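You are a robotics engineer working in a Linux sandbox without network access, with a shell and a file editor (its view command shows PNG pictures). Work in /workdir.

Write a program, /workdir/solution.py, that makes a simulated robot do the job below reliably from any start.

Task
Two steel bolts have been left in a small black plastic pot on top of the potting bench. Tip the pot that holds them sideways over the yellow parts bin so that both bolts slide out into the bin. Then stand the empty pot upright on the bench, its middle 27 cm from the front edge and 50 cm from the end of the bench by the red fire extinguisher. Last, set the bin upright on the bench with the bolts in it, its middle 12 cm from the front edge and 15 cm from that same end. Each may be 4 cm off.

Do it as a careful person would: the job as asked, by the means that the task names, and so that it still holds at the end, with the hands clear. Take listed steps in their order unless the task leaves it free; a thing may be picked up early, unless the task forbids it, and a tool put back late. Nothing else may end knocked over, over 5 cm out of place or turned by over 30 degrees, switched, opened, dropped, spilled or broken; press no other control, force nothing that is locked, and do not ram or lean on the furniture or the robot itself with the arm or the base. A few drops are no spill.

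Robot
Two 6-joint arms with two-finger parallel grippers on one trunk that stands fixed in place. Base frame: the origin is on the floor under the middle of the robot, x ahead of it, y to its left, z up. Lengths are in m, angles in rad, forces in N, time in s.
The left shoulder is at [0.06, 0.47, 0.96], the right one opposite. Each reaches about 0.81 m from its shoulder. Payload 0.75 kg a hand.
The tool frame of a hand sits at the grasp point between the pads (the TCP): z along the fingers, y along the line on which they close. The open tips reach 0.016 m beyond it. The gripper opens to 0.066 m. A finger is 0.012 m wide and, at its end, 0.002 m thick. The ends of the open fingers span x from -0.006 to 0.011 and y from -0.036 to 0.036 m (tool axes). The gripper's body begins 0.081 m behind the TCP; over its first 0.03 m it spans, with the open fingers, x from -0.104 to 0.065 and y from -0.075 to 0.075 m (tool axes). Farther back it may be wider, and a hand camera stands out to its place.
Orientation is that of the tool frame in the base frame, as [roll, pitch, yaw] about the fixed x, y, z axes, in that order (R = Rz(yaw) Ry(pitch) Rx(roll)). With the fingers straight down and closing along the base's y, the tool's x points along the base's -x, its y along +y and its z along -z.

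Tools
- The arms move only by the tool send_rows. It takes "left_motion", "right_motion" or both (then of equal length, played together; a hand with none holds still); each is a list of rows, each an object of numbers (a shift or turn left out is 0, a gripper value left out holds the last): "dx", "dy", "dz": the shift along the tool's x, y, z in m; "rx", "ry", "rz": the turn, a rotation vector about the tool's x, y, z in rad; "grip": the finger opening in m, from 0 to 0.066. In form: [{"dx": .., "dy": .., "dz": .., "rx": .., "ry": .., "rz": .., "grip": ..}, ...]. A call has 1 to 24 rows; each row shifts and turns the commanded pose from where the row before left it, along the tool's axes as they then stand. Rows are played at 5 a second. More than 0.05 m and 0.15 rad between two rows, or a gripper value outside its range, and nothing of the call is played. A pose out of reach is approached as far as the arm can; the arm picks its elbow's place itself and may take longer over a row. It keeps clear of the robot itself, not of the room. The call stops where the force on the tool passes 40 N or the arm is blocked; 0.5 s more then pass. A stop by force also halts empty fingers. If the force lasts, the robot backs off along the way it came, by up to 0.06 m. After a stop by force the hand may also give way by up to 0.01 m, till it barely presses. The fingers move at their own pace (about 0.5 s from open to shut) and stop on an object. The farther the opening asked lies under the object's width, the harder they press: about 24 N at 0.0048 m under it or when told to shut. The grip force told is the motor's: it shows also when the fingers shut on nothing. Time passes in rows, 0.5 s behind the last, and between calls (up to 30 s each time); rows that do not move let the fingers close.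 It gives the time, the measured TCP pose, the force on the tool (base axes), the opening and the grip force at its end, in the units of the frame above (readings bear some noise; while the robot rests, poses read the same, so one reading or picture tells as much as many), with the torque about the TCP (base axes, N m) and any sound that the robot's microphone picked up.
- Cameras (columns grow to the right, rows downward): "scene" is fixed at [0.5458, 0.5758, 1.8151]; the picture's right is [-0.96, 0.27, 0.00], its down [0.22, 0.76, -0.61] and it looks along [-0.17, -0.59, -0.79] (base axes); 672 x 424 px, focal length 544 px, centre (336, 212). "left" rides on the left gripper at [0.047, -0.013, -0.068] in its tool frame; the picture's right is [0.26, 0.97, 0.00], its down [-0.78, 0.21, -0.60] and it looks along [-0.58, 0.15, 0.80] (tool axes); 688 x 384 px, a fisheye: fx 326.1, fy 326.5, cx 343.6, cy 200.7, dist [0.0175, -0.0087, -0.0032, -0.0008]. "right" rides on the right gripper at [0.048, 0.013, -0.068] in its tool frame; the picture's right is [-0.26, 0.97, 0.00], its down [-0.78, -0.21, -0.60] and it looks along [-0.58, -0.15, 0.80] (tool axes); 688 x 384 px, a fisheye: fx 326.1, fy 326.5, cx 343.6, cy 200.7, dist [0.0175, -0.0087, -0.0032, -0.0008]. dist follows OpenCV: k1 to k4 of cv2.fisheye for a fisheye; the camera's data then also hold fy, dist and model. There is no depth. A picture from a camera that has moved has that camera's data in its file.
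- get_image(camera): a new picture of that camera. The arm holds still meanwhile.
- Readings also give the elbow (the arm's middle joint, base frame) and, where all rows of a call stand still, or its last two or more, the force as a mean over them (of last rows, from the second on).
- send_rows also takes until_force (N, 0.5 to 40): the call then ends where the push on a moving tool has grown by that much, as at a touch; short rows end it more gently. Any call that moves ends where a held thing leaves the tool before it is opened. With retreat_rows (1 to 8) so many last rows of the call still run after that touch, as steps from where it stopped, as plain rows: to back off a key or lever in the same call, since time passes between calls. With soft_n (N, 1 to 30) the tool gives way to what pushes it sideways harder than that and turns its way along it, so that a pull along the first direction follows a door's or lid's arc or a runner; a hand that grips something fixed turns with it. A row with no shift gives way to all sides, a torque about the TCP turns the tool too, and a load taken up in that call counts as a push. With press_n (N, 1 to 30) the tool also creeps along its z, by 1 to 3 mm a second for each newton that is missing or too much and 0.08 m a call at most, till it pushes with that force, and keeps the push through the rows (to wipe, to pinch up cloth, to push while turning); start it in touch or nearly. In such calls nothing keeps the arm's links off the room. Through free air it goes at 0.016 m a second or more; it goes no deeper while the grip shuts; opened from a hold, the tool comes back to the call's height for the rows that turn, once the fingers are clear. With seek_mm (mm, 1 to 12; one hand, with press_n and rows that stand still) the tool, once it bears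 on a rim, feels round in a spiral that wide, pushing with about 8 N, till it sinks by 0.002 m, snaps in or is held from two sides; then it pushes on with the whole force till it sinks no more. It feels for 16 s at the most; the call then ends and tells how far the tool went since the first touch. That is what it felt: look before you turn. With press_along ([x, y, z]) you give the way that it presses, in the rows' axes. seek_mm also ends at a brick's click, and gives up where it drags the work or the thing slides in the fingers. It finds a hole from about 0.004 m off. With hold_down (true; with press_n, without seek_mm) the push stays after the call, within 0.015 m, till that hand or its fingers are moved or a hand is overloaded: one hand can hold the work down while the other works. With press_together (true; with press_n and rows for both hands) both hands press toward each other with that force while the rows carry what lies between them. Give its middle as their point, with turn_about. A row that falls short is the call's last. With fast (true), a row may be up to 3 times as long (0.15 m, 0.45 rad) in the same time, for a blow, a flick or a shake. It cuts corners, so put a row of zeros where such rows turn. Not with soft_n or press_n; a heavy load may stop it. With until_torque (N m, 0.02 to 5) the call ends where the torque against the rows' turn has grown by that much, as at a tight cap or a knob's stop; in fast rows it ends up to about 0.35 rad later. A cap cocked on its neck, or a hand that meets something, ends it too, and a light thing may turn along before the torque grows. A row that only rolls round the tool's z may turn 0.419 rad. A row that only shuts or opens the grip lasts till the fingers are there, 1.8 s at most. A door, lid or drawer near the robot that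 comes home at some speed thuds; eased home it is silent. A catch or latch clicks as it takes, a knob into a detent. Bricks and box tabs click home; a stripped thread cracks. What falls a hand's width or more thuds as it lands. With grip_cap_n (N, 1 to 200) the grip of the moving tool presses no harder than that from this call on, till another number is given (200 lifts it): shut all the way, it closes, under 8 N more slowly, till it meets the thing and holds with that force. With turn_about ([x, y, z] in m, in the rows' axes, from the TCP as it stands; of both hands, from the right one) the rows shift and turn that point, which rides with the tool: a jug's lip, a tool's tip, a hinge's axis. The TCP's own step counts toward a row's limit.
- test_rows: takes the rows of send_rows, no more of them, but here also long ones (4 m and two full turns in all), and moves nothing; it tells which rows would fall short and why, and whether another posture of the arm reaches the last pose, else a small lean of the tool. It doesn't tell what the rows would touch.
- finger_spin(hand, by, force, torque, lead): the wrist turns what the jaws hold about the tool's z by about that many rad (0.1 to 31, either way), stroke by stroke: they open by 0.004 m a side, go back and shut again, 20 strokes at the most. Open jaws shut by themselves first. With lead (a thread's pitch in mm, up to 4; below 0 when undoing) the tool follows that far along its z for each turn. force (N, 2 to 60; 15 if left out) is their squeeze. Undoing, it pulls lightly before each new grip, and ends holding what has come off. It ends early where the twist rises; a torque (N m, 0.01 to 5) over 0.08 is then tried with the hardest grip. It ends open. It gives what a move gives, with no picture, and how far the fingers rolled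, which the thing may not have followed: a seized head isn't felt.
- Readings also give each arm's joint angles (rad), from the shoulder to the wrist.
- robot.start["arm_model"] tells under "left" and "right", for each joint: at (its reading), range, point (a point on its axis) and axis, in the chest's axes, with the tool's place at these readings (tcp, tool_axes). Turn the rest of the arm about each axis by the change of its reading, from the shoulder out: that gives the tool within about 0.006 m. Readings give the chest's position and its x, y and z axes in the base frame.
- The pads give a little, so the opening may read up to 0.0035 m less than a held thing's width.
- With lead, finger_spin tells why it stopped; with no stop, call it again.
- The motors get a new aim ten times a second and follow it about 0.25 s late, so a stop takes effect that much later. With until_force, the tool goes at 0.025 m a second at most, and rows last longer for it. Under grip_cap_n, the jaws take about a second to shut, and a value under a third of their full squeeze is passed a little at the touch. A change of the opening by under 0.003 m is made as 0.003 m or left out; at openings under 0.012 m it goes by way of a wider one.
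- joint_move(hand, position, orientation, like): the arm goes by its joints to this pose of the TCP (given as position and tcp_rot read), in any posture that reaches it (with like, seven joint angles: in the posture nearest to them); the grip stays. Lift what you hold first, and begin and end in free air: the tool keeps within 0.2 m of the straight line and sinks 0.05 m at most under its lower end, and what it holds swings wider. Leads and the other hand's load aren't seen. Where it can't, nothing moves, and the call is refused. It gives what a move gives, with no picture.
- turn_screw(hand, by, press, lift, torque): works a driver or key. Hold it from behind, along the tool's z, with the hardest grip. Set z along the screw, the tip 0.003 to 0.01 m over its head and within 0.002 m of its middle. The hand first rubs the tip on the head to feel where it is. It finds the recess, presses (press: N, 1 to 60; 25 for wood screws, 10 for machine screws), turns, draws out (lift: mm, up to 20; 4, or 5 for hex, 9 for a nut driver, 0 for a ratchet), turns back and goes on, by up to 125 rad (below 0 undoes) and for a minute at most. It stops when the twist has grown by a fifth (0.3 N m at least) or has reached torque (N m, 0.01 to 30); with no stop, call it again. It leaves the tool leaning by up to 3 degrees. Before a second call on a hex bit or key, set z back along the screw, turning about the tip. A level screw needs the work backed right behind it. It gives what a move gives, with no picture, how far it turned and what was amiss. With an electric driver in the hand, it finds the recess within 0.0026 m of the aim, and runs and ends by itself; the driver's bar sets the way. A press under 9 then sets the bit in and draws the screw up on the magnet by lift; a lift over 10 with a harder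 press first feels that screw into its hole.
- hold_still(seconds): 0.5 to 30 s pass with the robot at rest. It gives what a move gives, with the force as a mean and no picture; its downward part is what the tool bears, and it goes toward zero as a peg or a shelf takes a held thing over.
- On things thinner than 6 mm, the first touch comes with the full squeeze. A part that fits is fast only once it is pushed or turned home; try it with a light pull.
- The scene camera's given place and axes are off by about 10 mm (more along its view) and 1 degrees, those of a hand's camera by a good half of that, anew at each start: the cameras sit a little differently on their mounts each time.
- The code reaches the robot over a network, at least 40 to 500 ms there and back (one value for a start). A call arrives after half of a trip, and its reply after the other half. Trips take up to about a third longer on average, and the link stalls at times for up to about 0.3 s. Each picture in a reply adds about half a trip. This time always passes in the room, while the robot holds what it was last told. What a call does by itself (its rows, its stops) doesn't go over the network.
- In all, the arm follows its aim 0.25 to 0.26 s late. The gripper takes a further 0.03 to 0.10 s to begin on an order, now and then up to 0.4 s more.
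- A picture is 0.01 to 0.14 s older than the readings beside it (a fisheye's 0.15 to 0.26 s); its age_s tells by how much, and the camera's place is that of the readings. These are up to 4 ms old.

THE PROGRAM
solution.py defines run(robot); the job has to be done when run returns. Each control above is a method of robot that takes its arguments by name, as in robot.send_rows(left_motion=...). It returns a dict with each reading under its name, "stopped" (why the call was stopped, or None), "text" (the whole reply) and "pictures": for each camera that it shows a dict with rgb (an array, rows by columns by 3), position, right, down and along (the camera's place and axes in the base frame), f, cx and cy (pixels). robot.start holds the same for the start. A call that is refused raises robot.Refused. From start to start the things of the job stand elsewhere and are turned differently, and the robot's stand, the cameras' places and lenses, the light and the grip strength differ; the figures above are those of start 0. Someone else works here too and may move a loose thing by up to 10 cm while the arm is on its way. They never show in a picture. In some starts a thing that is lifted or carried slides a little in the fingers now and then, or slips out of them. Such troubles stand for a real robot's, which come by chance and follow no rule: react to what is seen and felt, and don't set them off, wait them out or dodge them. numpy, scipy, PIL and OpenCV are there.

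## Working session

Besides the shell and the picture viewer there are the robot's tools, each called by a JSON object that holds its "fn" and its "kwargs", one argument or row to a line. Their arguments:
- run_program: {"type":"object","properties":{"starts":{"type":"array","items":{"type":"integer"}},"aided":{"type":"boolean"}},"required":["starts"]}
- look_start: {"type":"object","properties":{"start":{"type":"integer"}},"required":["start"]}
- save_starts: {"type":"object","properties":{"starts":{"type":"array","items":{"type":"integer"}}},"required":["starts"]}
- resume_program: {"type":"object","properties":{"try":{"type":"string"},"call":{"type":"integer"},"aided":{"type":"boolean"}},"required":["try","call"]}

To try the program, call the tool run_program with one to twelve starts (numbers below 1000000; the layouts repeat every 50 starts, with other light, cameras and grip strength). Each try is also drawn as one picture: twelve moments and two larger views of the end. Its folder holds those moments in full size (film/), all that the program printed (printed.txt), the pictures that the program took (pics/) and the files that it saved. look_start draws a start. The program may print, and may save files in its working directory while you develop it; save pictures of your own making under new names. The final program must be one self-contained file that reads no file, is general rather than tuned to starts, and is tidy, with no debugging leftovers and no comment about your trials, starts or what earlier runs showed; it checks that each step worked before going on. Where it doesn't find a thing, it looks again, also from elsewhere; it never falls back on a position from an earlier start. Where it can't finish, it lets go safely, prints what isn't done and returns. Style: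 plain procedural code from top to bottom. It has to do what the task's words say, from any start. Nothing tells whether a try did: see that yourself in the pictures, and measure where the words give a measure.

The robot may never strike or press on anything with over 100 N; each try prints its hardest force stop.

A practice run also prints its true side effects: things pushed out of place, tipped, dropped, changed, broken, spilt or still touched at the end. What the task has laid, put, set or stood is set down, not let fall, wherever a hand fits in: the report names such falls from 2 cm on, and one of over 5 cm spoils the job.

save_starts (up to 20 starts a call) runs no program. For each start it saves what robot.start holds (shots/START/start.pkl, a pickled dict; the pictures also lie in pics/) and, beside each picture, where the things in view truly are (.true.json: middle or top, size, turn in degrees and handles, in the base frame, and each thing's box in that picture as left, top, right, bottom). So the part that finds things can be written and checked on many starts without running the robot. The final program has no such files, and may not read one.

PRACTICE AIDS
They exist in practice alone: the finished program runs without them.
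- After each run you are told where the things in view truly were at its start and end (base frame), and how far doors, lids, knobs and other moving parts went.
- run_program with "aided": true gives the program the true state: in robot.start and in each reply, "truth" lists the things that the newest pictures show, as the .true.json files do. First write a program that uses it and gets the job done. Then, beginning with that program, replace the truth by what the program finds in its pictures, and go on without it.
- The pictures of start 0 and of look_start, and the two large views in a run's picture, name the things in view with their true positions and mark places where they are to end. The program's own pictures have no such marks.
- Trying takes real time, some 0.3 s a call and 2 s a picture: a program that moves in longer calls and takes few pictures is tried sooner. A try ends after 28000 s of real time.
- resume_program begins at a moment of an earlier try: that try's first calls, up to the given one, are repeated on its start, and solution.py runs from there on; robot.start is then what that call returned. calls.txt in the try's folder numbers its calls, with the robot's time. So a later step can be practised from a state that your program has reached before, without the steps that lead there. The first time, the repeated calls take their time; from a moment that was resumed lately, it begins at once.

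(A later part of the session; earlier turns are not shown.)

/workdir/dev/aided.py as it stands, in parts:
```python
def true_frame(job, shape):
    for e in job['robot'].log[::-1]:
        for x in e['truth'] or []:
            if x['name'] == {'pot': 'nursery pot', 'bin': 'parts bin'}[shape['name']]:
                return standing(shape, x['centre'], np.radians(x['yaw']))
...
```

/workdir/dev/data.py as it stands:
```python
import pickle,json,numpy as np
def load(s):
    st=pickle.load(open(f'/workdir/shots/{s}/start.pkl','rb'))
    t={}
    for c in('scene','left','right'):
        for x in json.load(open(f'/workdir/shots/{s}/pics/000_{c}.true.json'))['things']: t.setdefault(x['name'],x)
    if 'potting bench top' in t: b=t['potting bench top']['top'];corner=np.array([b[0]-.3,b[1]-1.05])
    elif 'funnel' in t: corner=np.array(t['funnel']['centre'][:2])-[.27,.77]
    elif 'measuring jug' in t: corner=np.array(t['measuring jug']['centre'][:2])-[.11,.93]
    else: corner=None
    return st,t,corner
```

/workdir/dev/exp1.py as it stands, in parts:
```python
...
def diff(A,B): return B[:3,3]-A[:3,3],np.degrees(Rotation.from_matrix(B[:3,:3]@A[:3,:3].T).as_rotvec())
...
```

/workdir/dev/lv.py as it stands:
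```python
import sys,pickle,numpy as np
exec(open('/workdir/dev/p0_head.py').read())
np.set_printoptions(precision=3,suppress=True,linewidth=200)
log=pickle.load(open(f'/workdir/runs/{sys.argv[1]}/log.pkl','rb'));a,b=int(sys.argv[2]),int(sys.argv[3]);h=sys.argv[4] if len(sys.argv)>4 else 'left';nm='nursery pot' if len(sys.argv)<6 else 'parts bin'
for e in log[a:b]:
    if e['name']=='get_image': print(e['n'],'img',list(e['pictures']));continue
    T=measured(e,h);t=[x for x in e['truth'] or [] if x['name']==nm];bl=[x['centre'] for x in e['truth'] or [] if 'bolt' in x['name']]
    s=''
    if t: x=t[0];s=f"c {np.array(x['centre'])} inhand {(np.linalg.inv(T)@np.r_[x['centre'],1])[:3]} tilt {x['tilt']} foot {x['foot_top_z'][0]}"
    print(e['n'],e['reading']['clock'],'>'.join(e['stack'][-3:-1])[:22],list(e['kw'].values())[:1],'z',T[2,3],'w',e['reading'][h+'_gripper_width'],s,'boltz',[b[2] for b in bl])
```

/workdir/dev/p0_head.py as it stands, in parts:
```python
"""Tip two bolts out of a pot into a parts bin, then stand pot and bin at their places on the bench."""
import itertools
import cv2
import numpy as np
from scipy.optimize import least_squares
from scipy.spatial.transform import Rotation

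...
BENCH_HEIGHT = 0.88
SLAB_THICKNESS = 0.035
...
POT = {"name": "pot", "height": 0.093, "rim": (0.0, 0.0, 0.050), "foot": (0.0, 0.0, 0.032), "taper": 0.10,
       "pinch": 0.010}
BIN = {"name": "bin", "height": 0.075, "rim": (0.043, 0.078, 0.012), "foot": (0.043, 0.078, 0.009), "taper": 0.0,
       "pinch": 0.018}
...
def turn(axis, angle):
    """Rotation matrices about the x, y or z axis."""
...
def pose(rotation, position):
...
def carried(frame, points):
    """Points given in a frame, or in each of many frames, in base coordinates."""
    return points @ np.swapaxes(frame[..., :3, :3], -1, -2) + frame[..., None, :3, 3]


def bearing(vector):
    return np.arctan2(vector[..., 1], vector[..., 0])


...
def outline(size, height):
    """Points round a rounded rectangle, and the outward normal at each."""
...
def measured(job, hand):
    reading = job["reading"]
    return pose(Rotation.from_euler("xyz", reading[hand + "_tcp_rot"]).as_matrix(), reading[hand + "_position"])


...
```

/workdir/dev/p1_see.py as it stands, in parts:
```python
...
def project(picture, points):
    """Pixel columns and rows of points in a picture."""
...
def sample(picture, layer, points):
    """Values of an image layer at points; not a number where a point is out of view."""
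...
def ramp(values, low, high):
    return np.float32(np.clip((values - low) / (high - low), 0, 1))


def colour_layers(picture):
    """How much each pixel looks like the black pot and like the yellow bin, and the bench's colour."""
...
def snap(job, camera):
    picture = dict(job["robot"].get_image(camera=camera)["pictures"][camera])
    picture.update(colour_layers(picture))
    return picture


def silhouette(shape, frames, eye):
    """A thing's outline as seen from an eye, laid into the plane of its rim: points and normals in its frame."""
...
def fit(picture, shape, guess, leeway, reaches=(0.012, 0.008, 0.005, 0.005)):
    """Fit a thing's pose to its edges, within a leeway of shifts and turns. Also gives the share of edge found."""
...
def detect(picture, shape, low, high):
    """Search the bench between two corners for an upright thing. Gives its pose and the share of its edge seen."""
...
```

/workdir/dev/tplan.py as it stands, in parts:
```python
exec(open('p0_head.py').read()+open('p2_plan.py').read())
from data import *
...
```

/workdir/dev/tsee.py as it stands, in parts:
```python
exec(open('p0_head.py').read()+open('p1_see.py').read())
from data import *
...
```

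View /workdir/runs/011_start45/film.png

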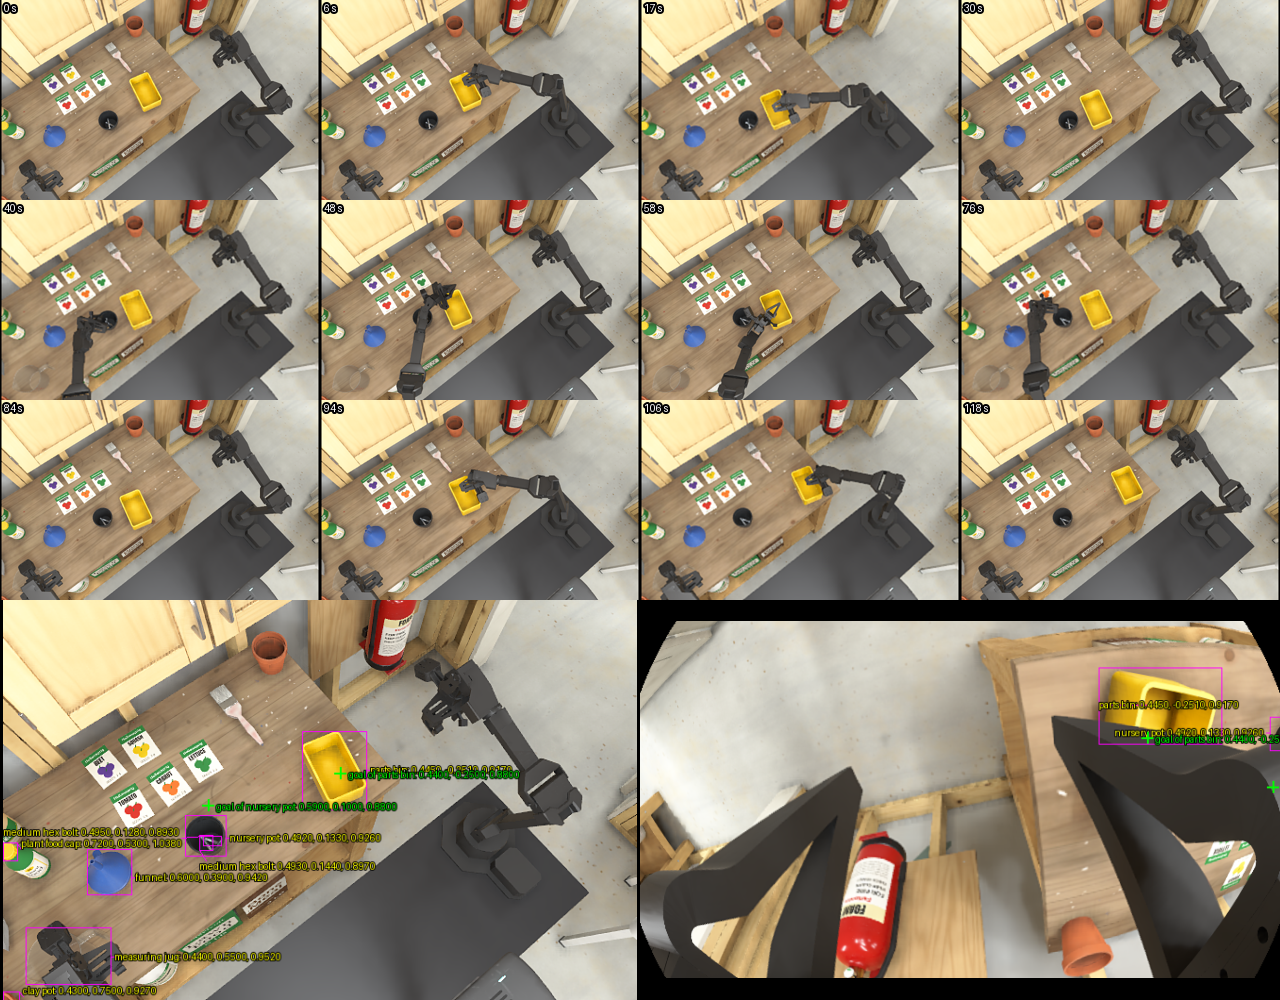

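```bash
cd /workdir/dev && cat > rect2.py <<'E'
exec(open('p0_head.py').read()+open('p1_see.py').read())
from data import *
import sys
NOM={3:[.33,-.28],6:[.38,-.28],18:[.33,-.28],20:[.28,-.33],25:[.38,-.33],29:[.33,-.28],32:[.28,-.28],48:[.38,-.28]}
ims=[]
for s in map(int,sys.argv[1:]):
    st,t,c=load(s);pic=st['pictures']['scene']
    if c is None: c=np.array(NOM[s%50]) if s%50 in NOM else load(s%50)[2]
    c=c-[.01,.02]
    x,y=np.meshgrid(np.arange(0.80,0.10,-0.0035),np.arange(0.6,-0.6,-0.0035),indexing='ij')
    im=np.nan_to_num(sample(pic,np.float32(pic['rgb']),np.stack([x,y,0*x+.88],-1))).astype(np.uint8)[...,::-1].copy()
    cv2.drawMarker(im,(int((0.6-c[1])/.0035),int((0.8-c[0])/.0035)),(255,0,0),0,10)
    cv2.putText(im,f"{s} {np.round(pic['position'],2)}",(3,12),0,0.4,(0,255,255));ims.append(im)
cv2.imwrite('/tmp/r.png',np.vstack([np.hstack(ims[i:i+4]) for i in range(0,len(ims),4)]))
E
python rect2.py $(seq 0 23); python - <<'E'
import sys;sys.path.insert(0,'/workdir/dev')
from data import *
P=np.array([load(s)[0]['pictures']['scene']['position'] for s in range(90)]);print(P.min(0),P.max(0));print(np.sort(P[:,0]).round(2));print(np.sort(P[:,1]).round(2))
E
```

```text
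[-0.3052 -0.3144  1.5967] [0.744  0.8322 2.3196]
[-0.31 -0.1  -0.02  0.01  0.02  0.03  0.05  0.05  0.06  0.06  0.07  0.08
  0.08  0.08  0.09  0.09  0.1   0.11  0.15  0.16  0.16  0.16  0.17  0.17
  0.18  0.19  0.21  0.23  0.24  0.25  0.26  0.26  0.26  0.27  0.28  0.31
  0.32  0.33  0.33  0.38  0.39  0.39  0.41  0.41  0.43  0.43  0.45  0.45
  0.46  0.46  0.46  0.47  0.48  0.48  0.48  0.49  0.5   0.5   0.51  0.51
  0.51  0.51  0.52  0.52  0.53  0.53  0.53  0.53  0.54  0.55  0.55  0.56
  0.56  0.59  0.59  0.6   0.61  0.61  0.62  0.64  0.64  0.64  0.66  0.66
  0.66  0.66  0.68  0.7   0.71  0.74]
[-0.31 -0.23 -0.22 -0.19 -0.17 -0.15 -0.09 -0.07 -0.04 -0.02 -0.02 -0.
  0.01  0.01  0.02  0.02  0.02  0.05  0.06  0.11  0.13  0.13  0.14  0.15
  0.16  0.19  0.21  0.22  0.23  0.24  0.24  0.26  0.26  0.28  0.28  0.34
  0.34  0.34  0.41  0.42  0.45  0.45  0.46  0.47  0.48  0.48  0.49  0.51
  0.51  0.51  0.52  0.52  0.52  0.53  0.53  0.54  0.54  0.54  0.54  0.56
  0.57  0.57  0.57  0.57  0.58  0.58  0.6   0.6   0.61  0.61  0.61  0.62
  0.62  0.63  0.63  0.64  0.64  0.66  0.66  0.67  0.67  0.68  0.68  0.69
  0.69  0.74  0.79  0.79  0.81  0.83]
```

View /tmp/r.png

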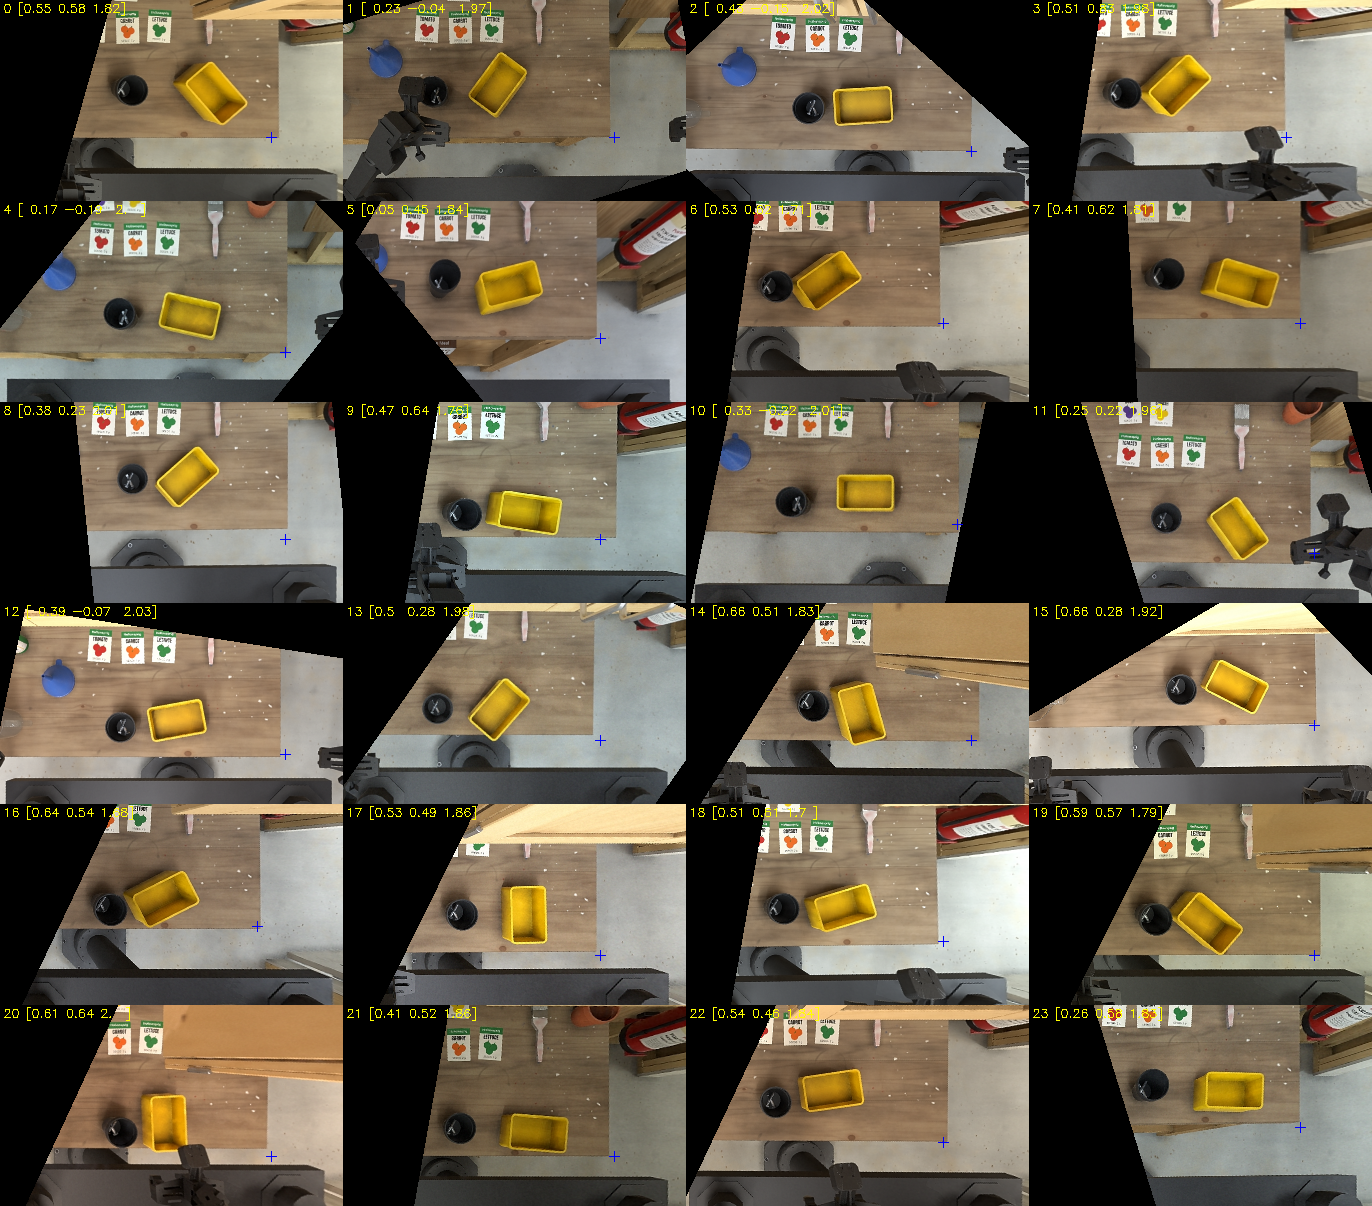

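```bash
cd /workdir/dev && cat > rect3.py <<'E'
exec(open('p0_head.py').read()+open('p1_see.py').read())
from data import *
import sys
NOM={3:[.33,-.28],6:[.38,-.28],18:[.33,-.28],20:[.28,-.33],25:[.38,-.33],29:[.33,-.28],32:[.28,-.28],48:[.38,-.28]}
ims=[]
L=sorted(range(90),key=lambda s:load(s)[0]['pictures']['scene']['position'][0])
for s in L[:8]+L[8:36:2][:12]:
    st,t,c=load(s);pic=st['pictures']['scene']
    if c is None: c=np.array(NOM[s%50]) if s%50 in NOM else load(s%50)[2]
    c=c-[.01,.02]
    x,y=np.meshgrid(c[0]+np.arange(0.08,-0.12,-0.00125),c[1]+np.arange(0.7,-0.12,-0.0025),indexing='ij')
    im=np.nan_to_num(sample(pic,np.float32(pic['rgb']),np.stack([x,y,0*x+.88],-1))).astype(np.uint8)[...,::-1].copy()
    cv2.putText(im,f"{s} {np.round(pic['position'],2)}",(3,12),0,0.4,(0,255,255));ims.append(im)
cv2.imwrite('/tmp/r.png',np.vstack([np.hstack(ims[i:i+4]) for i in range(0,len(ims),4)]))
E
python rect3.py
```

```text
(no output)
```

View /tmp/r.png

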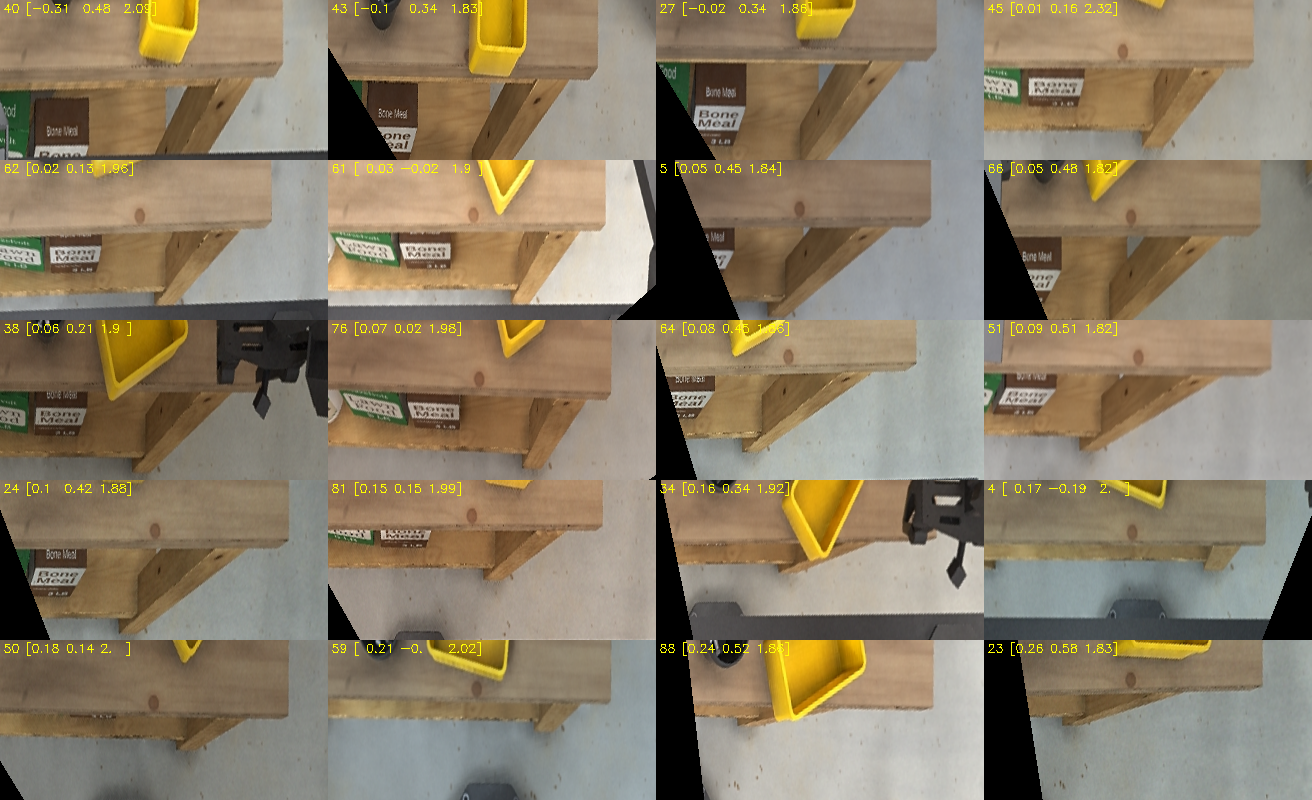

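```bash
cd /workdir/dev && cat > hv.py <<'E'
import pickle,glob,sys
exec(open('/workdir/dev/p0_head.py').read()+open('/workdir/dev/p1_see.py').read())
np.set_printoptions(precision=3,suppress=True,linewidth=220)
NAME={'pot':'nursery pot','bin':'parts bin'}
def logs(pat):
    for f in sorted(glob.glob(f'/workdir/runs/{pat}/log.pkl')): yield f.split('/')[-2],pickle.load(open(f,'rb'))
def pic_of(e,cam=None):
    cam=cam or list(e['pictures'])[0];p=dict(e['pictures'][cam]);p['rgb']=cv2.imdecode(p['rgb'],1);p.update(colour_layers(p));return p
def truth(log,n,shape):
    for e in log[n::-1]:
        for x in e['truth'] or []:
            if x['name']==NAME[shape['name']]: return x
def tframe(x,shape): return pose(turn('z',np.radians(x['yaw'])),np.array(x['centre'])+[0,0,shape['height']/2])
def draw(p,shape,frame,col=(0,255,0),im=None):
    im=p['rgb'][...,::-1].copy() if im is None else im
    for pts in (outline(shape['rim'],0.)[0],silhouette(shape,frame,p['position'])[0]):
        u,v=project(p,carried(frame,pts))
        for a,b in zip(u,v):
            if abs(a)<2000 and abs(b)<2000: cv2.circle(im,(int(round(a)),int(round(b))),1,col,-1)
    return im
def sheet(ims,cols,k=1.0,out='/tmp/r.png'):
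    o=[]
    for im,txt in ims:
        c=np.zeros((424 if any(i.shape[0]>384 for i,_ in ims) else 384,688,3),np.uint8);c[:im.shape[0],:im.shape[1]]=im;c=cv2.resize(c,None,fx=k,fy=k,interpolation=cv2.INTER_AREA);cv2.putText(c,txt,(3,13),0,0.45,(0,255,255),1);o.append(c)
    while len(o)%cols:o.append(o[0]*0)
    cv2.imwrite(out,np.vstack([np.hstack(o[i:i+cols]) for i in range(0,len(o),cols)]))
E
cat > t1.py <<'E'
exec(open('hv.py').read())
ims={'pot':[],'bin':[]}
for run,log in logs('011*'):
    for e in log:
        if e['name']=='get_image' and 'take' in e['stack'] and 'scene' not in e['pictures']:
            shape=BIN if 'move_bin' in e['stack'] else POT;hand=list(e['pictures'])[0]
            p=pic_of(e);T=tframe(truth(log,e['n'],shape),shape)
            g,sh0=detect(p,shape,T[:2,3]-.06,T[:2,3]+.06)
            if g is None: print(run,e['n'],'none');continue
            if shape is BIN and g[:3,0]@T[:3,0]<0: g=g@pose(turn('z',np.pi),[0,0,0])
            F,sh=fit(p,shape,g,np.array([.02,.02,.02,.07,.07,0 if shape is POT else .1]))
            H=measured(e,hand)
            print(run[4:],e['n'],shape['name'],hand[0],f"h {p['position'][2]-T[2,3]:.3f}",'det',g[:3,3]-T[:3,3],f'{sh0:.2f}','fit',F[:3,3]-T[:3,3],'tilt',np.degrees(F[:2,2]).round(0),f'{sh:.2f}','w',e['reading'][hand+'_gripper_width'])
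            ims[shape['name']].append((draw(p,shape,F),f"{run[4:]} {e['n']} {sh:.2f}"))
sheet(ims['pot'][:16],4,0.5,'/tmp/r.png');sheet(ims['bin'][:16],4,0.5,'/tmp/r2.png')
E
python t1.py | sort -s -k3,3
```

```text
start21 44 bin r h 0.144 det [0.004 0.006 0.006] 0.48 fit [0.004 0.007 0.004] tilt [-2.  2.] 0.48 w 0.066
start21 47 bin r h 0.111 det [0.01  0.001 0.003] 0.44 fit [0.01 0.   0.  ] tilt [-3.  2.] 0.46 w 0.066
start21 49 bin r h 0.063 det [0.039 0.057 0.   ] 0.00 fit [0.039 0.057 0.   ] tilt [0. 0.] 0.00 w 0.066
start21 51 bin r h 0.062 det [0.057 0.034 0.008] 0.12 fit [0.057 0.034 0.008] tilt [0. 0.] 0.00 w 0.0026
start22 3 bin l h 0.130 det [-0.008 -0.006  0.012] 0.48 fit [-0.008 -0.003  0.012] tilt [-1.  2.] 0.50 w 0.066
start22 7 bin l h 0.085 det [-0.01  -0.005  0.009] 0.40 fit [-0.011 -0.002  0.008] tilt [-2.  1.] 0.50 w 0.066
start22 9 bin l h 0.034 det [-0.013  0.01   0.009] 0.27 fit [-0.012 -0.     0.006] tilt [-2.  1.] 0.35 w 0.066
start22 11 bin l h 0.034 det [0.012 0.057 0.   ] 0.00 fit [0.012 0.057 0.   ] tilt [0. 0.] 0.00 w 0.0023
start22 71 bin r h 0.150 det [0.001 0.001 0.011] 0.50 fit [ 0.   -0.    0.01] tilt [-3. -0.] 0.50 w 0.066
start22 74 bin r h 0.109 det [-0.001 -0.     0.006] 0.42 fit [-0.001 -0.001  0.006] tilt [-1. -0.] 0.44 w 0.066
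start22 76 bin r h 0.064 det [0.03  0.053 0.008] 0.23 fit [0.03  0.053 0.008] tilt [0. 0.] 0.00 w 0.066
start22 78 bin r h 0.062 det [0.06  0.009 0.027] 0.21 fit [0.06  0.009 0.027] tilt [0. 0.] 0.00 w 0.0023
start3 3 bin l h 0.132 det [ 0.009 -0.007  0.001] 0.56 fit [ 0.008 -0.007  0.001] tilt [-1.  0.] 0.56 w 0.0659
start3 6 bin l h 0.089 det [ 0.008 -0.007 -0.001] 0.50 fit [ 0.007 -0.007 -0.001] tilt [-1. -0.] 0.50 w 0.0659
start3 9 bin l h 0.036 det [ 0.005 -0.006 -0.003] 0.38 fit [ 0.005 -0.009 -0.003] tilt [-1. -1.] 0.44 w 0.0659
start3 11 bin l h 0.034 det [ 0.003 -0.006 -0.003] 0.23 fit [ 0.006 -0.01  -0.003] tilt [-1. -1.] 0.23 w 0.0025
start3 72 bin r h 0.145 det [-0.002  0.009  0.021] 0.42 fit [-0.002  0.006  0.019] tilt [-3. -1.] 0.42 w 0.0659
start3 76 bin r h 0.115 det [-0.003  0.01   0.02 ] 0.40 fit [-0.003  0.008  0.018] tilt [-3. -0.] 0.42 w 0.0659
start3 78 bin r h 0.062 det [ 0.018 -0.052  0.008] 0.12 fit [ 0.018 -0.052  0.008] tilt [0. 0.] 0.00 w 0.0659
start3 80 bin r h 0.060 det [0.033 0.031 0.008] 0.15 fit [0.033 0.031 0.008] tilt [0. 0.] 0.00 w 0.0025
start31 4 bin r h 0.151 det [-0.003 -0.017  0.008] 0.62 fit [-0.005 -0.017  0.008] tilt [-1. -0.] 0.62 w 0.0661
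start31 7 bin r h 0.115 det [ 0.001 -0.016  0.007] 0.50 fit [-0.005 -0.016  0.005] tilt [-2.  1.] 0.56 w 0.0661
start31 10 bin r h 0.060 det [0.055 0.027 0.003] 0.16 fit [0.055 0.027 0.007] tilt [0. 0.] 0.15 w 0.0661
start31 12 bin r h 0.056 det [ 0.057 -0.045  0.01 ] 0.17 fit [ 0.061 -0.055  0.01 ] tilt [6. 3.] 0.10 w 0.0021
start31 70 bin r h 0.153 det [-0.    -0.017  0.009] 0.48 fit [-0.002 -0.017  0.007] tilt [-2. -4.] 0.52 w 0.0661
start31 73 bin r h 0.111 det [ 0.004 -0.017  0.008] 0.35 fit [ 0.006 -0.017  0.009] tilt [1. 2.] 0.35 w 0.0661
start31 76 bin r h 0.058 det [0.056 0.023 0.004] 0.17 fit [ 0.055  0.024 -0.005] tilt [ 0. -1.] 0.15 w 0.0661
start31 78 bin r h 0.055 det [-0.015 -0.006 -0.002] 0.00 fit [-0.015 -0.006 -0.002] tilt [0. 0.] 0.00 w 0.0024
start34 45 bin r h 0.151 det [-0.012 -0.002  0.005] 0.67 fit [-0.011 -0.     0.006] tilt [1. 2.] 0.71 w 0.0661
start34 49 bin r h 0.109 det [-0.007 -0.007  0.006] 0.52 fit [-0.01  -0.004  0.005] tilt [-2. -0.] 0.56 w 0.0661
start34 51 bin r h 0.059 det [-0.035  0.019  0.004] 0.31 fit [-0.035  0.019  0.004] tilt [ 0. -0.] 0.31 w 0.0661
start34 53 bin r h 0.057 det [-0.024  0.012 -0.001] 0.00 fit [-0.027  0.009  0.005] tilt [ 1. -1.] 0.19 w 0.0023
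start45 3 bin r h 0.148 det [ 0.009  0.003 -0.004] 0.67 fit [ 0.007  0.004 -0.004] tilt [-1.  2.] 0.67 w 0.066
start45 6 bin r h 0.114 det [ 0.01  -0.001 -0.007] 0.62 fit [ 0.007 -0.001 -0.007] tilt [-2.  1.] 0.65 w 0.066
start45 9 bin r h 0.061 det [-0.024  0.005 -0.002] 0.33 fit [-0.024  0.007 -0.002] tilt [-2.  1.] 0.38 w 0.066
start45 11 bin r h 0.058 det [ 0.049 -0.009 -0.004] 0.11 fit [ 0.049 -0.008  0.002] tilt [-6.  4.] 0.21 w 0.0024
start45 75 bin r h 0.142 det [ 0.008  0.004 -0.005] 0.62 fit [ 0.006  0.005 -0.004] tilt [-2.  1.] 0.60 w 0.066
start45 79 bin r h 0.102 det [0.008 0.004 0.006] 0.27 fit [0.007 0.005 0.007] tilt [-1.  3.] 0.29 w 0.066
start45 82 bin r h 0.128 det [ 0.014 -0.01  -0.002] 0.52 fit [ 0.009 -0.009 -0.003] tilt [-2. -0.] 0.54 w 0.066
start45 86 bin r h 0.098 det [ 0.011 -0.003  0.001] 0.48 fit [ 0.007 -0.002 -0.   ] tilt [-2.  0.] 0.50 w 0.066
start45 90 bin r h 0.061 det [-0.024  0.005 -0.003] 0.29 fit [-0.024  0.006 -0.003] tilt [-2.  1.] 0.38 w 0.066
start45 92 bin r h 0.060 det [ 0.049 -0.011 -0.004] 0.17 fit [ 0.049 -0.009  0.002] tilt [-6.  4.] 0.21 w 0.0021
start6 3 bin l h 0.162 det [ 0.008 -0.013  0.015] 0.50 fit [ 0.004 -0.008  0.01 ] tilt [-5.  1.] 0.54 w 0.0659
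start6 7 bin l h 0.116 det [ 0.006 -0.01   0.011] 0.31 fit [ 0.002 -0.006  0.007] tilt [-5.  1.] 0.44 w 0.0659
start6 9 bin l h 0.065 det [ 0.039 -0.042  0.   ] 0.00 fit [ 0.039 -0.042  0.   ] tilt [0. 0.] 0.00 w 0.0659
start6 11 bin l h 0.062 det [ 0.039 -0.024 -0.001] 0.00 fit [ 0.039 -0.024 -0.001] tilt [0. 0.] 0.00 w 0.0022
start6 77 bin r h 0.150 det [-0.002  0.005 -0.001] 0.56 fit [-0.003  0.007 -0.001] tilt [-4.  2.] 0.56 w 0.0659
start6 81 bin r h 0.107 det [ 0.008 -0.03   0.   ] 0.33 fit [ 0.005 -0.017  0.002] tilt [-0.  3.] 0.35 w 0.0659
start6 84 bin r h 0.069 det [-0.015  0.039  0.   ] 0.00 fit [-0.015  0.039  0.   ] tilt [0. 0.] 0.00 w 0.0659
start6 86 bin r h 0.066 det [ 0.039  0.057 -0.001] 0.00 fit [ 0.039  0.057 -0.001] tilt [0. 0.] 0.00 w 0.0022
start8 45 bin r h 0.149 det [-0.014 -0.005 -0.002] 0.58 fit [-0.012 -0.004 -0.005] tilt [ 6. -1.] 0.73 w 0.066
start8 48 bin r h 0.116 det [-0.012 -0.012 -0.007] 0.54 fit [-0.008 -0.01  -0.009] tilt [8. 1.] 0.69 w 0.066
start8 50 bin r h 0.066 det [0.03  0.048 0.   ] 0.00 fit [0.03  0.048 0.   ] tilt [0. 0.] 0.00 w 0.066
start8 52 bin r h 0.059 det [ 0.012 -0.015 -0.006] 0.00 fit [ 0.012 -0.015 -0.006] tilt [0. 0.] 0.00 w 0.0023
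start21 4 pot l h 0.207 det [ 0.004 -0.004 -0.006] 0.73 fit [ 0.004 -0.003 -0.006] tilt [-2.  2.] 0.73 w 0.066
start21 7 pot l h 0.128 det [-0.001 -0.006 -0.009] 0.75 fit [-0.001 -0.006 -0.01 ] tilt [-2. -1.] 0.75 w 0.066
start21 10 pot l h 0.072 det [-0.004 -0.007 -0.007] 0.83 fit [-0.005 -0.008 -0.008] tilt [-0. -1.] 0.83 w 0.066
start21 12 pot l h 0.071 det [-0.005 -0.007 -0.005] 0.73 fit [-0.006 -0.008 -0.006] tilt [-2. -1.] 0.73 w 0.0077
start22 30 pot l h 0.208 det [0.003 0.004 0.004] 0.85 fit [0.003 0.004 0.004] tilt [-1. -0.] 0.85 w 0.066
start22 34 pot l h 0.122 det [-0.     0.002  0.005] 0.75 fit [-0.     0.002  0.005] tilt [ 0. -2.] 0.77 w 0.066
start22 36 pot l h 0.071 det [-0.001  0.001  0.004] 0.56 fit [-0.001  0.001  0.003] tilt [-1. -1.] 0.62 w 0.066
start22 38 pot l h 0.069 det [-0.003  0.001  0.005] 0.38 fit [-0.004  0.     0.003] tilt [-4. -2.] 0.44 w 0.0122
start3 30 pot l h 0.208 det [ 0.006  0.002 -0.01 ] 0.65 fit [ 0.006  0.002 -0.011] tilt [-3. -3.] 0.65 w 0.0659
start3 34 pot l h 0.122 det [ 0.004 -0.004 -0.009] 0.77 fit [ 0.004 -0.004 -0.01 ] tilt [-2. -2.] 0.77 w 0.0659
start3 36 pot l h 0.073 det [ 0.003 -0.007 -0.009] 0.77 fit [ 0.003 -0.008 -0.01 ] tilt [-1. -2.] 0.77 w 0.0659
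start3 38 pot l h 0.071 det [ 0.003 -0.007 -0.009] 0.77 fit [ 0.001 -0.008 -0.01 ] tilt [-3. -3.] 0.73 w 0.0104
start31 30 pot l h 0.200 det [-0.004  0.008 -0.018] 0.88 fit [-0.004  0.008 -0.018] tilt [ 2. -1.] 0.88 w 0.0661
start31 33 pot l h 0.125 det [-0.009  0.002 -0.015] 0.60 fit [-0.009  0.001 -0.017] tilt [5. 1.] 0.67 w 0.0661
start31 36 pot l h 0.071 det [-0.013 -0.004 -0.014] 0.48 fit [-0.012  0.003 -0.006] tilt [-3. -2.] 0.56 w 0.0661
start31 38 pot l h 0.069 det [-0.012 -0.002 -0.01 ] 0.54 fit [-0.012 -0.001 -0.009] tilt [-1. -1.] 0.52 w 0.0042
start34 5 pot l h 0.205 det [-0.008  0.002 -0.005] 1.00 fit [-0.008  0.003 -0.004] tilt [3. 2.] 1.00 w 0.0661
start34 8 pot l h 0.126 det [-0.001  0.012 -0.005] 0.67 fit [-0.     0.012 -0.005] tilt [-1. -2.] 0.69 w 0.0661
start34 10 pot l h 0.076 det [ 0.004  0.015 -0.004] 0.67 fit [ 0.004  0.015 -0.002] tilt [3. 3.] 0.69 w 0.0661
start34 12 pot l h 0.072 det [0.003 0.014 0.   ] 0.46 fit [0.004 0.014 0.001] tilt [1. 0.] 0.46 w 0.0026
start45 29 pot l h 0.198 det [ 0.001 -0.015 -0.012] 0.85 fit [ 0.001 -0.015 -0.016] tilt [3. 7.] 0.88 w 0.066
start45 32 pot l h 0.124 det [ 0.004 -0.005 -0.016] 0.79 fit [ 0.004 -0.005 -0.019] tilt [1. 4.] 0.81 w 0.066
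start45 34 pot l h 0.073 det [ 0.005 -0.003 -0.013] 0.69 fit [ 0.005 -0.003 -0.014] tilt [1. 2.] 0.71 w 0.066
start45 36 pot l h 0.071 det [ 0.005 -0.    -0.008] 0.56 fit [ 0.005 -0.001 -0.009] tilt [0. 1.] 0.58 w 0.0081
start6 31 pot l h 0.184 det [ 0.003 -0.013  0.001] 0.94 fit [ 0.002 -0.013 -0.   ] tilt [-3.  2.] 0.92 w 0.0659
start6 35 pot l h 0.116 det [-0.002 -0.012  0.   ] 0.77 fit [-0.003 -0.011  0.   ] tilt [-2.  3.] 0.77 w 0.0659
start6 39 pot l h 0.065 det [-0.004 -0.009 -0.006] 0.61 fit [-0.006 -0.007 -0.005] tilt [-1.  4.] 0.67 w 0.0659
start6 41 pot l h 0.065 det [-0.005 -0.009 -0.005] 0.55 fit [-0.008 -0.009 -0.004] tilt [-3.  2.] 0.52 w 0.0163
start8 3 pot l h 0.198 det [-0.005 -0.004 -0.017] 0.83 fit [-0.004 -0.004 -0.019] tilt [4. 2.] 0.81 w 0.066
start8 6 pot l h 0.124 det [-0.008 -0.004 -0.02 ] 0.56 fit [-0.008 -0.004 -0.021] tilt [5. 3.] 0.60 w 0.066
start8 8 pot l h 0.075 det [-0.008 -0.006 -0.018] 0.60 fit [-0.008 -0.006 -0.017] tilt [ 1. -2.] 0.58 w 0.066
start8 10 pot l h 0.072 det [-0.007 -0.002 -0.013] 0.56 fit [-0.007 -0.003 -0.014] tilt [1. 0.] 0.56 w 0.0064
```

View /tmp/r.png

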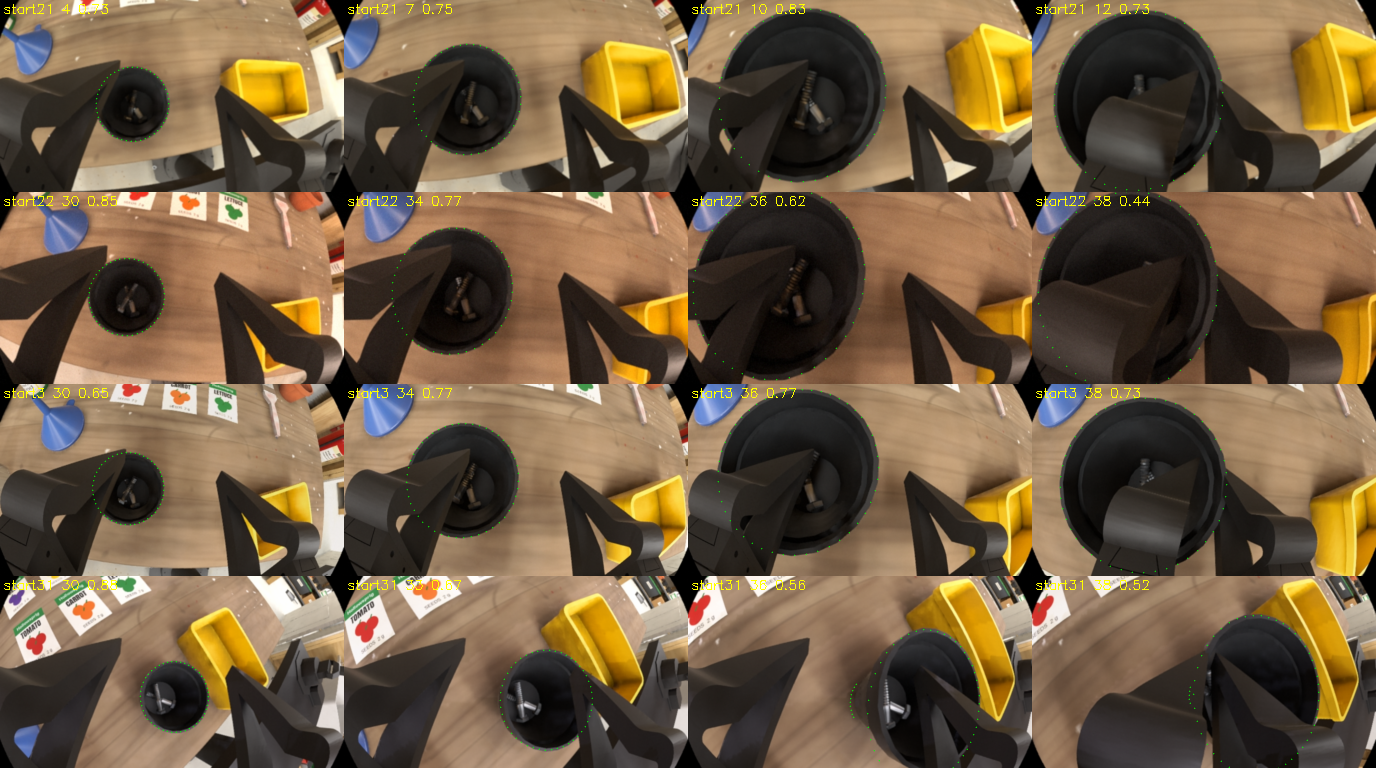

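View /tmp/r2.png

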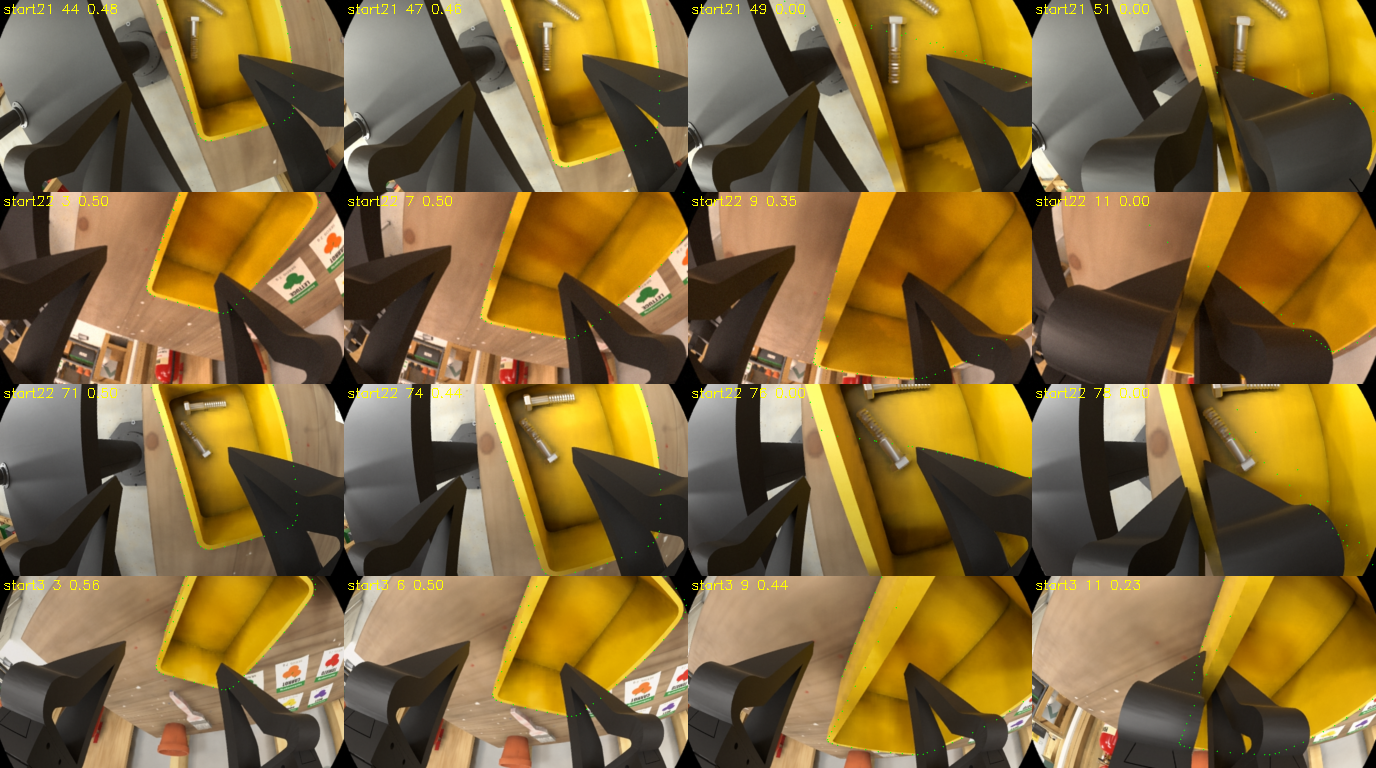

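```bash
cd /workdir/dev && python lv.py 011_start45 73 82 right bin && cat >> p1_see.py <<'E'
def bench_edge(picture, axis, offsets, span):
    """Two points on the bench's edge that crosses the x (0) or y (1) axis, and the share of that edge seen."""
    logs = np.log(picture["rgb"] + 8)
    tint = np.linalg.norm(np.diff(logs - np.log(picture["wood"] + 8), axis=-1), axis=-1)
    top = ramp(tint, 0.2, 0.08) * (1 - picture["pot"])
    along = np.arange(*span, 0.008)
    across = np.arange(*offsets, 0.002)[:, None] + np.linspace(-0.06, 0.06, 25)[:, None, None] * (along - along.mean())
    # From outside, the boundary that shows is the lower edge of the slab.
    height = BENCH_HEIGHT - SLAB_THICKNESS * (picture["position"][axis] < across)
    along = np.broadcast_to(along, across.shape)
    points = np.stack([along, across, height] if axis else [across, along, height], -1)
    sums = np.cumsum(sample(picture, top, points), axis=1)
    inside, outside = (sums[:, 10:] - sums[:, 5:-5]) / 5, (sums[:, 5:-5] - sums[:, :-10]) / 5
    scores = np.nan_to_num(inside * (1 - outside)).mean(-1)
    slope, offset = np.unravel_index(np.argmax(scores), scores.shape)
    return points[slope, offset + 5:offset + 7, ::points.shape[2] - 1].mean(0), scores.max()


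E
python - <<'E'
s=open('/workdir/dev/p1_see.py').read()
s=s.replace('''    sums = np.cumsum(sample(picture, top, points), axis=1)
    inside, outside = (sums[:, 10:] - sums[:, 5:-5]) / 5, (sums[:, 5:-5] - sums[:, :-10]) / 5
''','''    bands = sliding_window_view(sample(picture, top, points), 5, axis=1).mean(-1)
    inside, outside = bands[:, 5:], bands[:, :-5]
''').replace("points[slope, offset + 5:offset + 7,","points[slope, offset + 4:offset + 6,")
open('/workdir/dev/p1_see.py','w').write(s)
s=open('/workdir/dev/p0_head.py').read()
s=s.replace('import numpy as np\n','import numpy as np\nfrom numpy.lib.stride_tricks import sliding_window_view\n')
open('/workdir/dev/p0_head.py','w').write(s)
E
cat > t2.py <<'E'
exec(open('hv.py').read())
from data import *
NOM={3:[.33,-.28],6:[.38,-.28],18:[.33,-.28],20:[.28,-.33],25:[.38,-.33],29:[.33,-.28],32:[.28,-.28],48:[.38,-.28]}
D=[];ims=[]
for s in range(90):
    st,t,c=load(s);pic=dict(st['pictures']['scene']);pic.update(colour_layers(pic))
    if c is None: c=np.array(NOM[s%50]) if s%50 in NOM else load(s%50)[2]
    c=c-[.01,.02]
    f,s0=bench_edge(pic,0,(0.15,0.5),(-0.45,0.3))
    e,s1=bench_edge(pic,1,(-0.55,-0.15),(f[:,0].mean()+0.02,f[:,0].mean()+0.3))
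    f,s2=bench_edge(pic,0,(f[:,0].mean()-0.05,f[:,0].mean()+0.05),(e[0,1]+0.01,e[0,1]+0.6))
    P=detect(pic,POT,[0.25,-0.4],[0.75,0.55])[0];B=detect(pic,BIN,[0.25,-0.4],[0.75,0.55])[0]
    D.append(dict(s=s,pic={k:v for k,v in pic.items() if k in('position','right','down','along')},f=f,e=e,P=P,B=B,c=c,tp=np.r_[t['nursery pot']['centre'][:2],.973],tb=np.r_[t['parts bin']['centre'][:2],.955]))
    print(s,f'{s0:.2f} {s1:.2f} {s2:.2f}','err',np.array([f[0,0],e[0,1]])-c,'ang',np.degrees([np.arctan2(f[0,0]-f[1,0],f[1,1]-f[0,1]),bearing(e[1]-e[0])]).round(1)) if min(s0+.1,s1,s2)<0.6 else 0
    im=pic['rgb'][...,::-1].copy()
    for L in(f,e):
        u,v=project(pic,L);cv2.line(im,(int(u[0]),int(v[0])),(int(u[1]),int(v[1])),(0,255,0),1)
    ims.append((min(s1,s2),im,f'{s} {s1:.2f} {s2:.2f}'))
pickle.dump(D,open('/tmp/D.pkl','wb'));ims.sort(key=lambda x:x[0]);sheet([x[1:] for x in ims[:12]],4,0.5)
E
python t2.py
```

```text
73 img ['scene']
74 89.6 take>travel [23] z 1.0193 w 0.066 c [ 0.433 -0.032  0.917] inhand [-0.027 -0.058  0.098] tilt 0 foot 0.88 boltz [0.893, 0.897]
75 img ['right']
76 img ['scene']
77 90.8 move_bin>take [2] z 0.9791 w 0.066 c [ 0.455 -0.082  0.918] inhand [ 0.014 -0.01   0.067] tilt 0 foot 0.88 boltz [0.893, 0.897]
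78 91.5 take>home_in [1] z 0.9786 w 0.066 c [ 0.469 -0.118  0.917] inhand [0.038 0.019 0.074] tilt 0 foot 0.88 boltz [0.893, 0.897]
79 img ['right']
80 92.6 move_bin>take [2] z 1.0484 w 0.066 c [ 0.469 -0.118  0.917] inhand [0.02  0.022 0.141] tilt 0 foot 0.88 boltz [0.893, 0.897]
81 93.9 take>travel [3] z 1.0051 w 0.066 c [ 0.469 -0.118  0.917] inhand [-0.022 -0.052  0.083] tilt 0 foot 0.88 boltz [0.893, 0.897]
2 0.81 0.52 0.90 err [0.001 0.004] ang [-0.6 -1.1]
20 0.43 0.71 0.49 err [0.03 0.02] ang [ 0.  -1.1]
25 0.72 0.42 0.90 err [0.011 0.041] ang [0.6 3.4]
30 0.54 0.84 0.59 err [ 0.002 -0.012] ang [ 0.  -0.3]
31 0.54 0.59 0.68 err [-0.003  0.02 ] ang [-0.6 -2. ]
34 0.52 0.60 0.55 err [ 0.007 -0.002] ang [0.6 0.3]
37 0.59 0.53 0.68 err [ 0.025 -0.023] ang [-0.3 -3.4]
38 0.60 0.38 0.67 err [-0.002  0.038] ang [0.  0.3]
42 0.45 0.70 0.53 err [-0.019  0.027] ang [-1.4 -2.6]
43 0.49 0.67 0.63 err [-0.005  0.026] ang [-0.3 -0.3]
52 0.80 0.02 0.89 err [0.003 0.166] ang [-0.3  1.1]
54 0.62 0.33 0.70 err [-0.016 -0.   ] ang [-0.9 -0.3]
61 0.74 0.36 0.80 err [-0.002  0.006] ang [0.  1.1]
63 0.41 0.82 0.54 err [-0.025  0.016] ang [0.3 0.3]
67 0.25 0.17 0.33 err [0.028 0.096] ang [ 0.9 -3.1]
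70 0.33 0.54 0.36 err [-0.021  0.012] ang [-0.6 -1.4]
71 0.19 0.03 0.23 err [0.135 0.197] ang [-2.9 -3.4]
74 0.76 0.56 0.89 err [-0.001  0.002] ang [0.3 1.4]
84 0.54 0.62 0.59 err [-0.006  0.059] ang [ 0.  -1.7]
85 0.70 0.60 0.81 err [ 0.005 -0.   ] ang [-0.6 -1.1]
```

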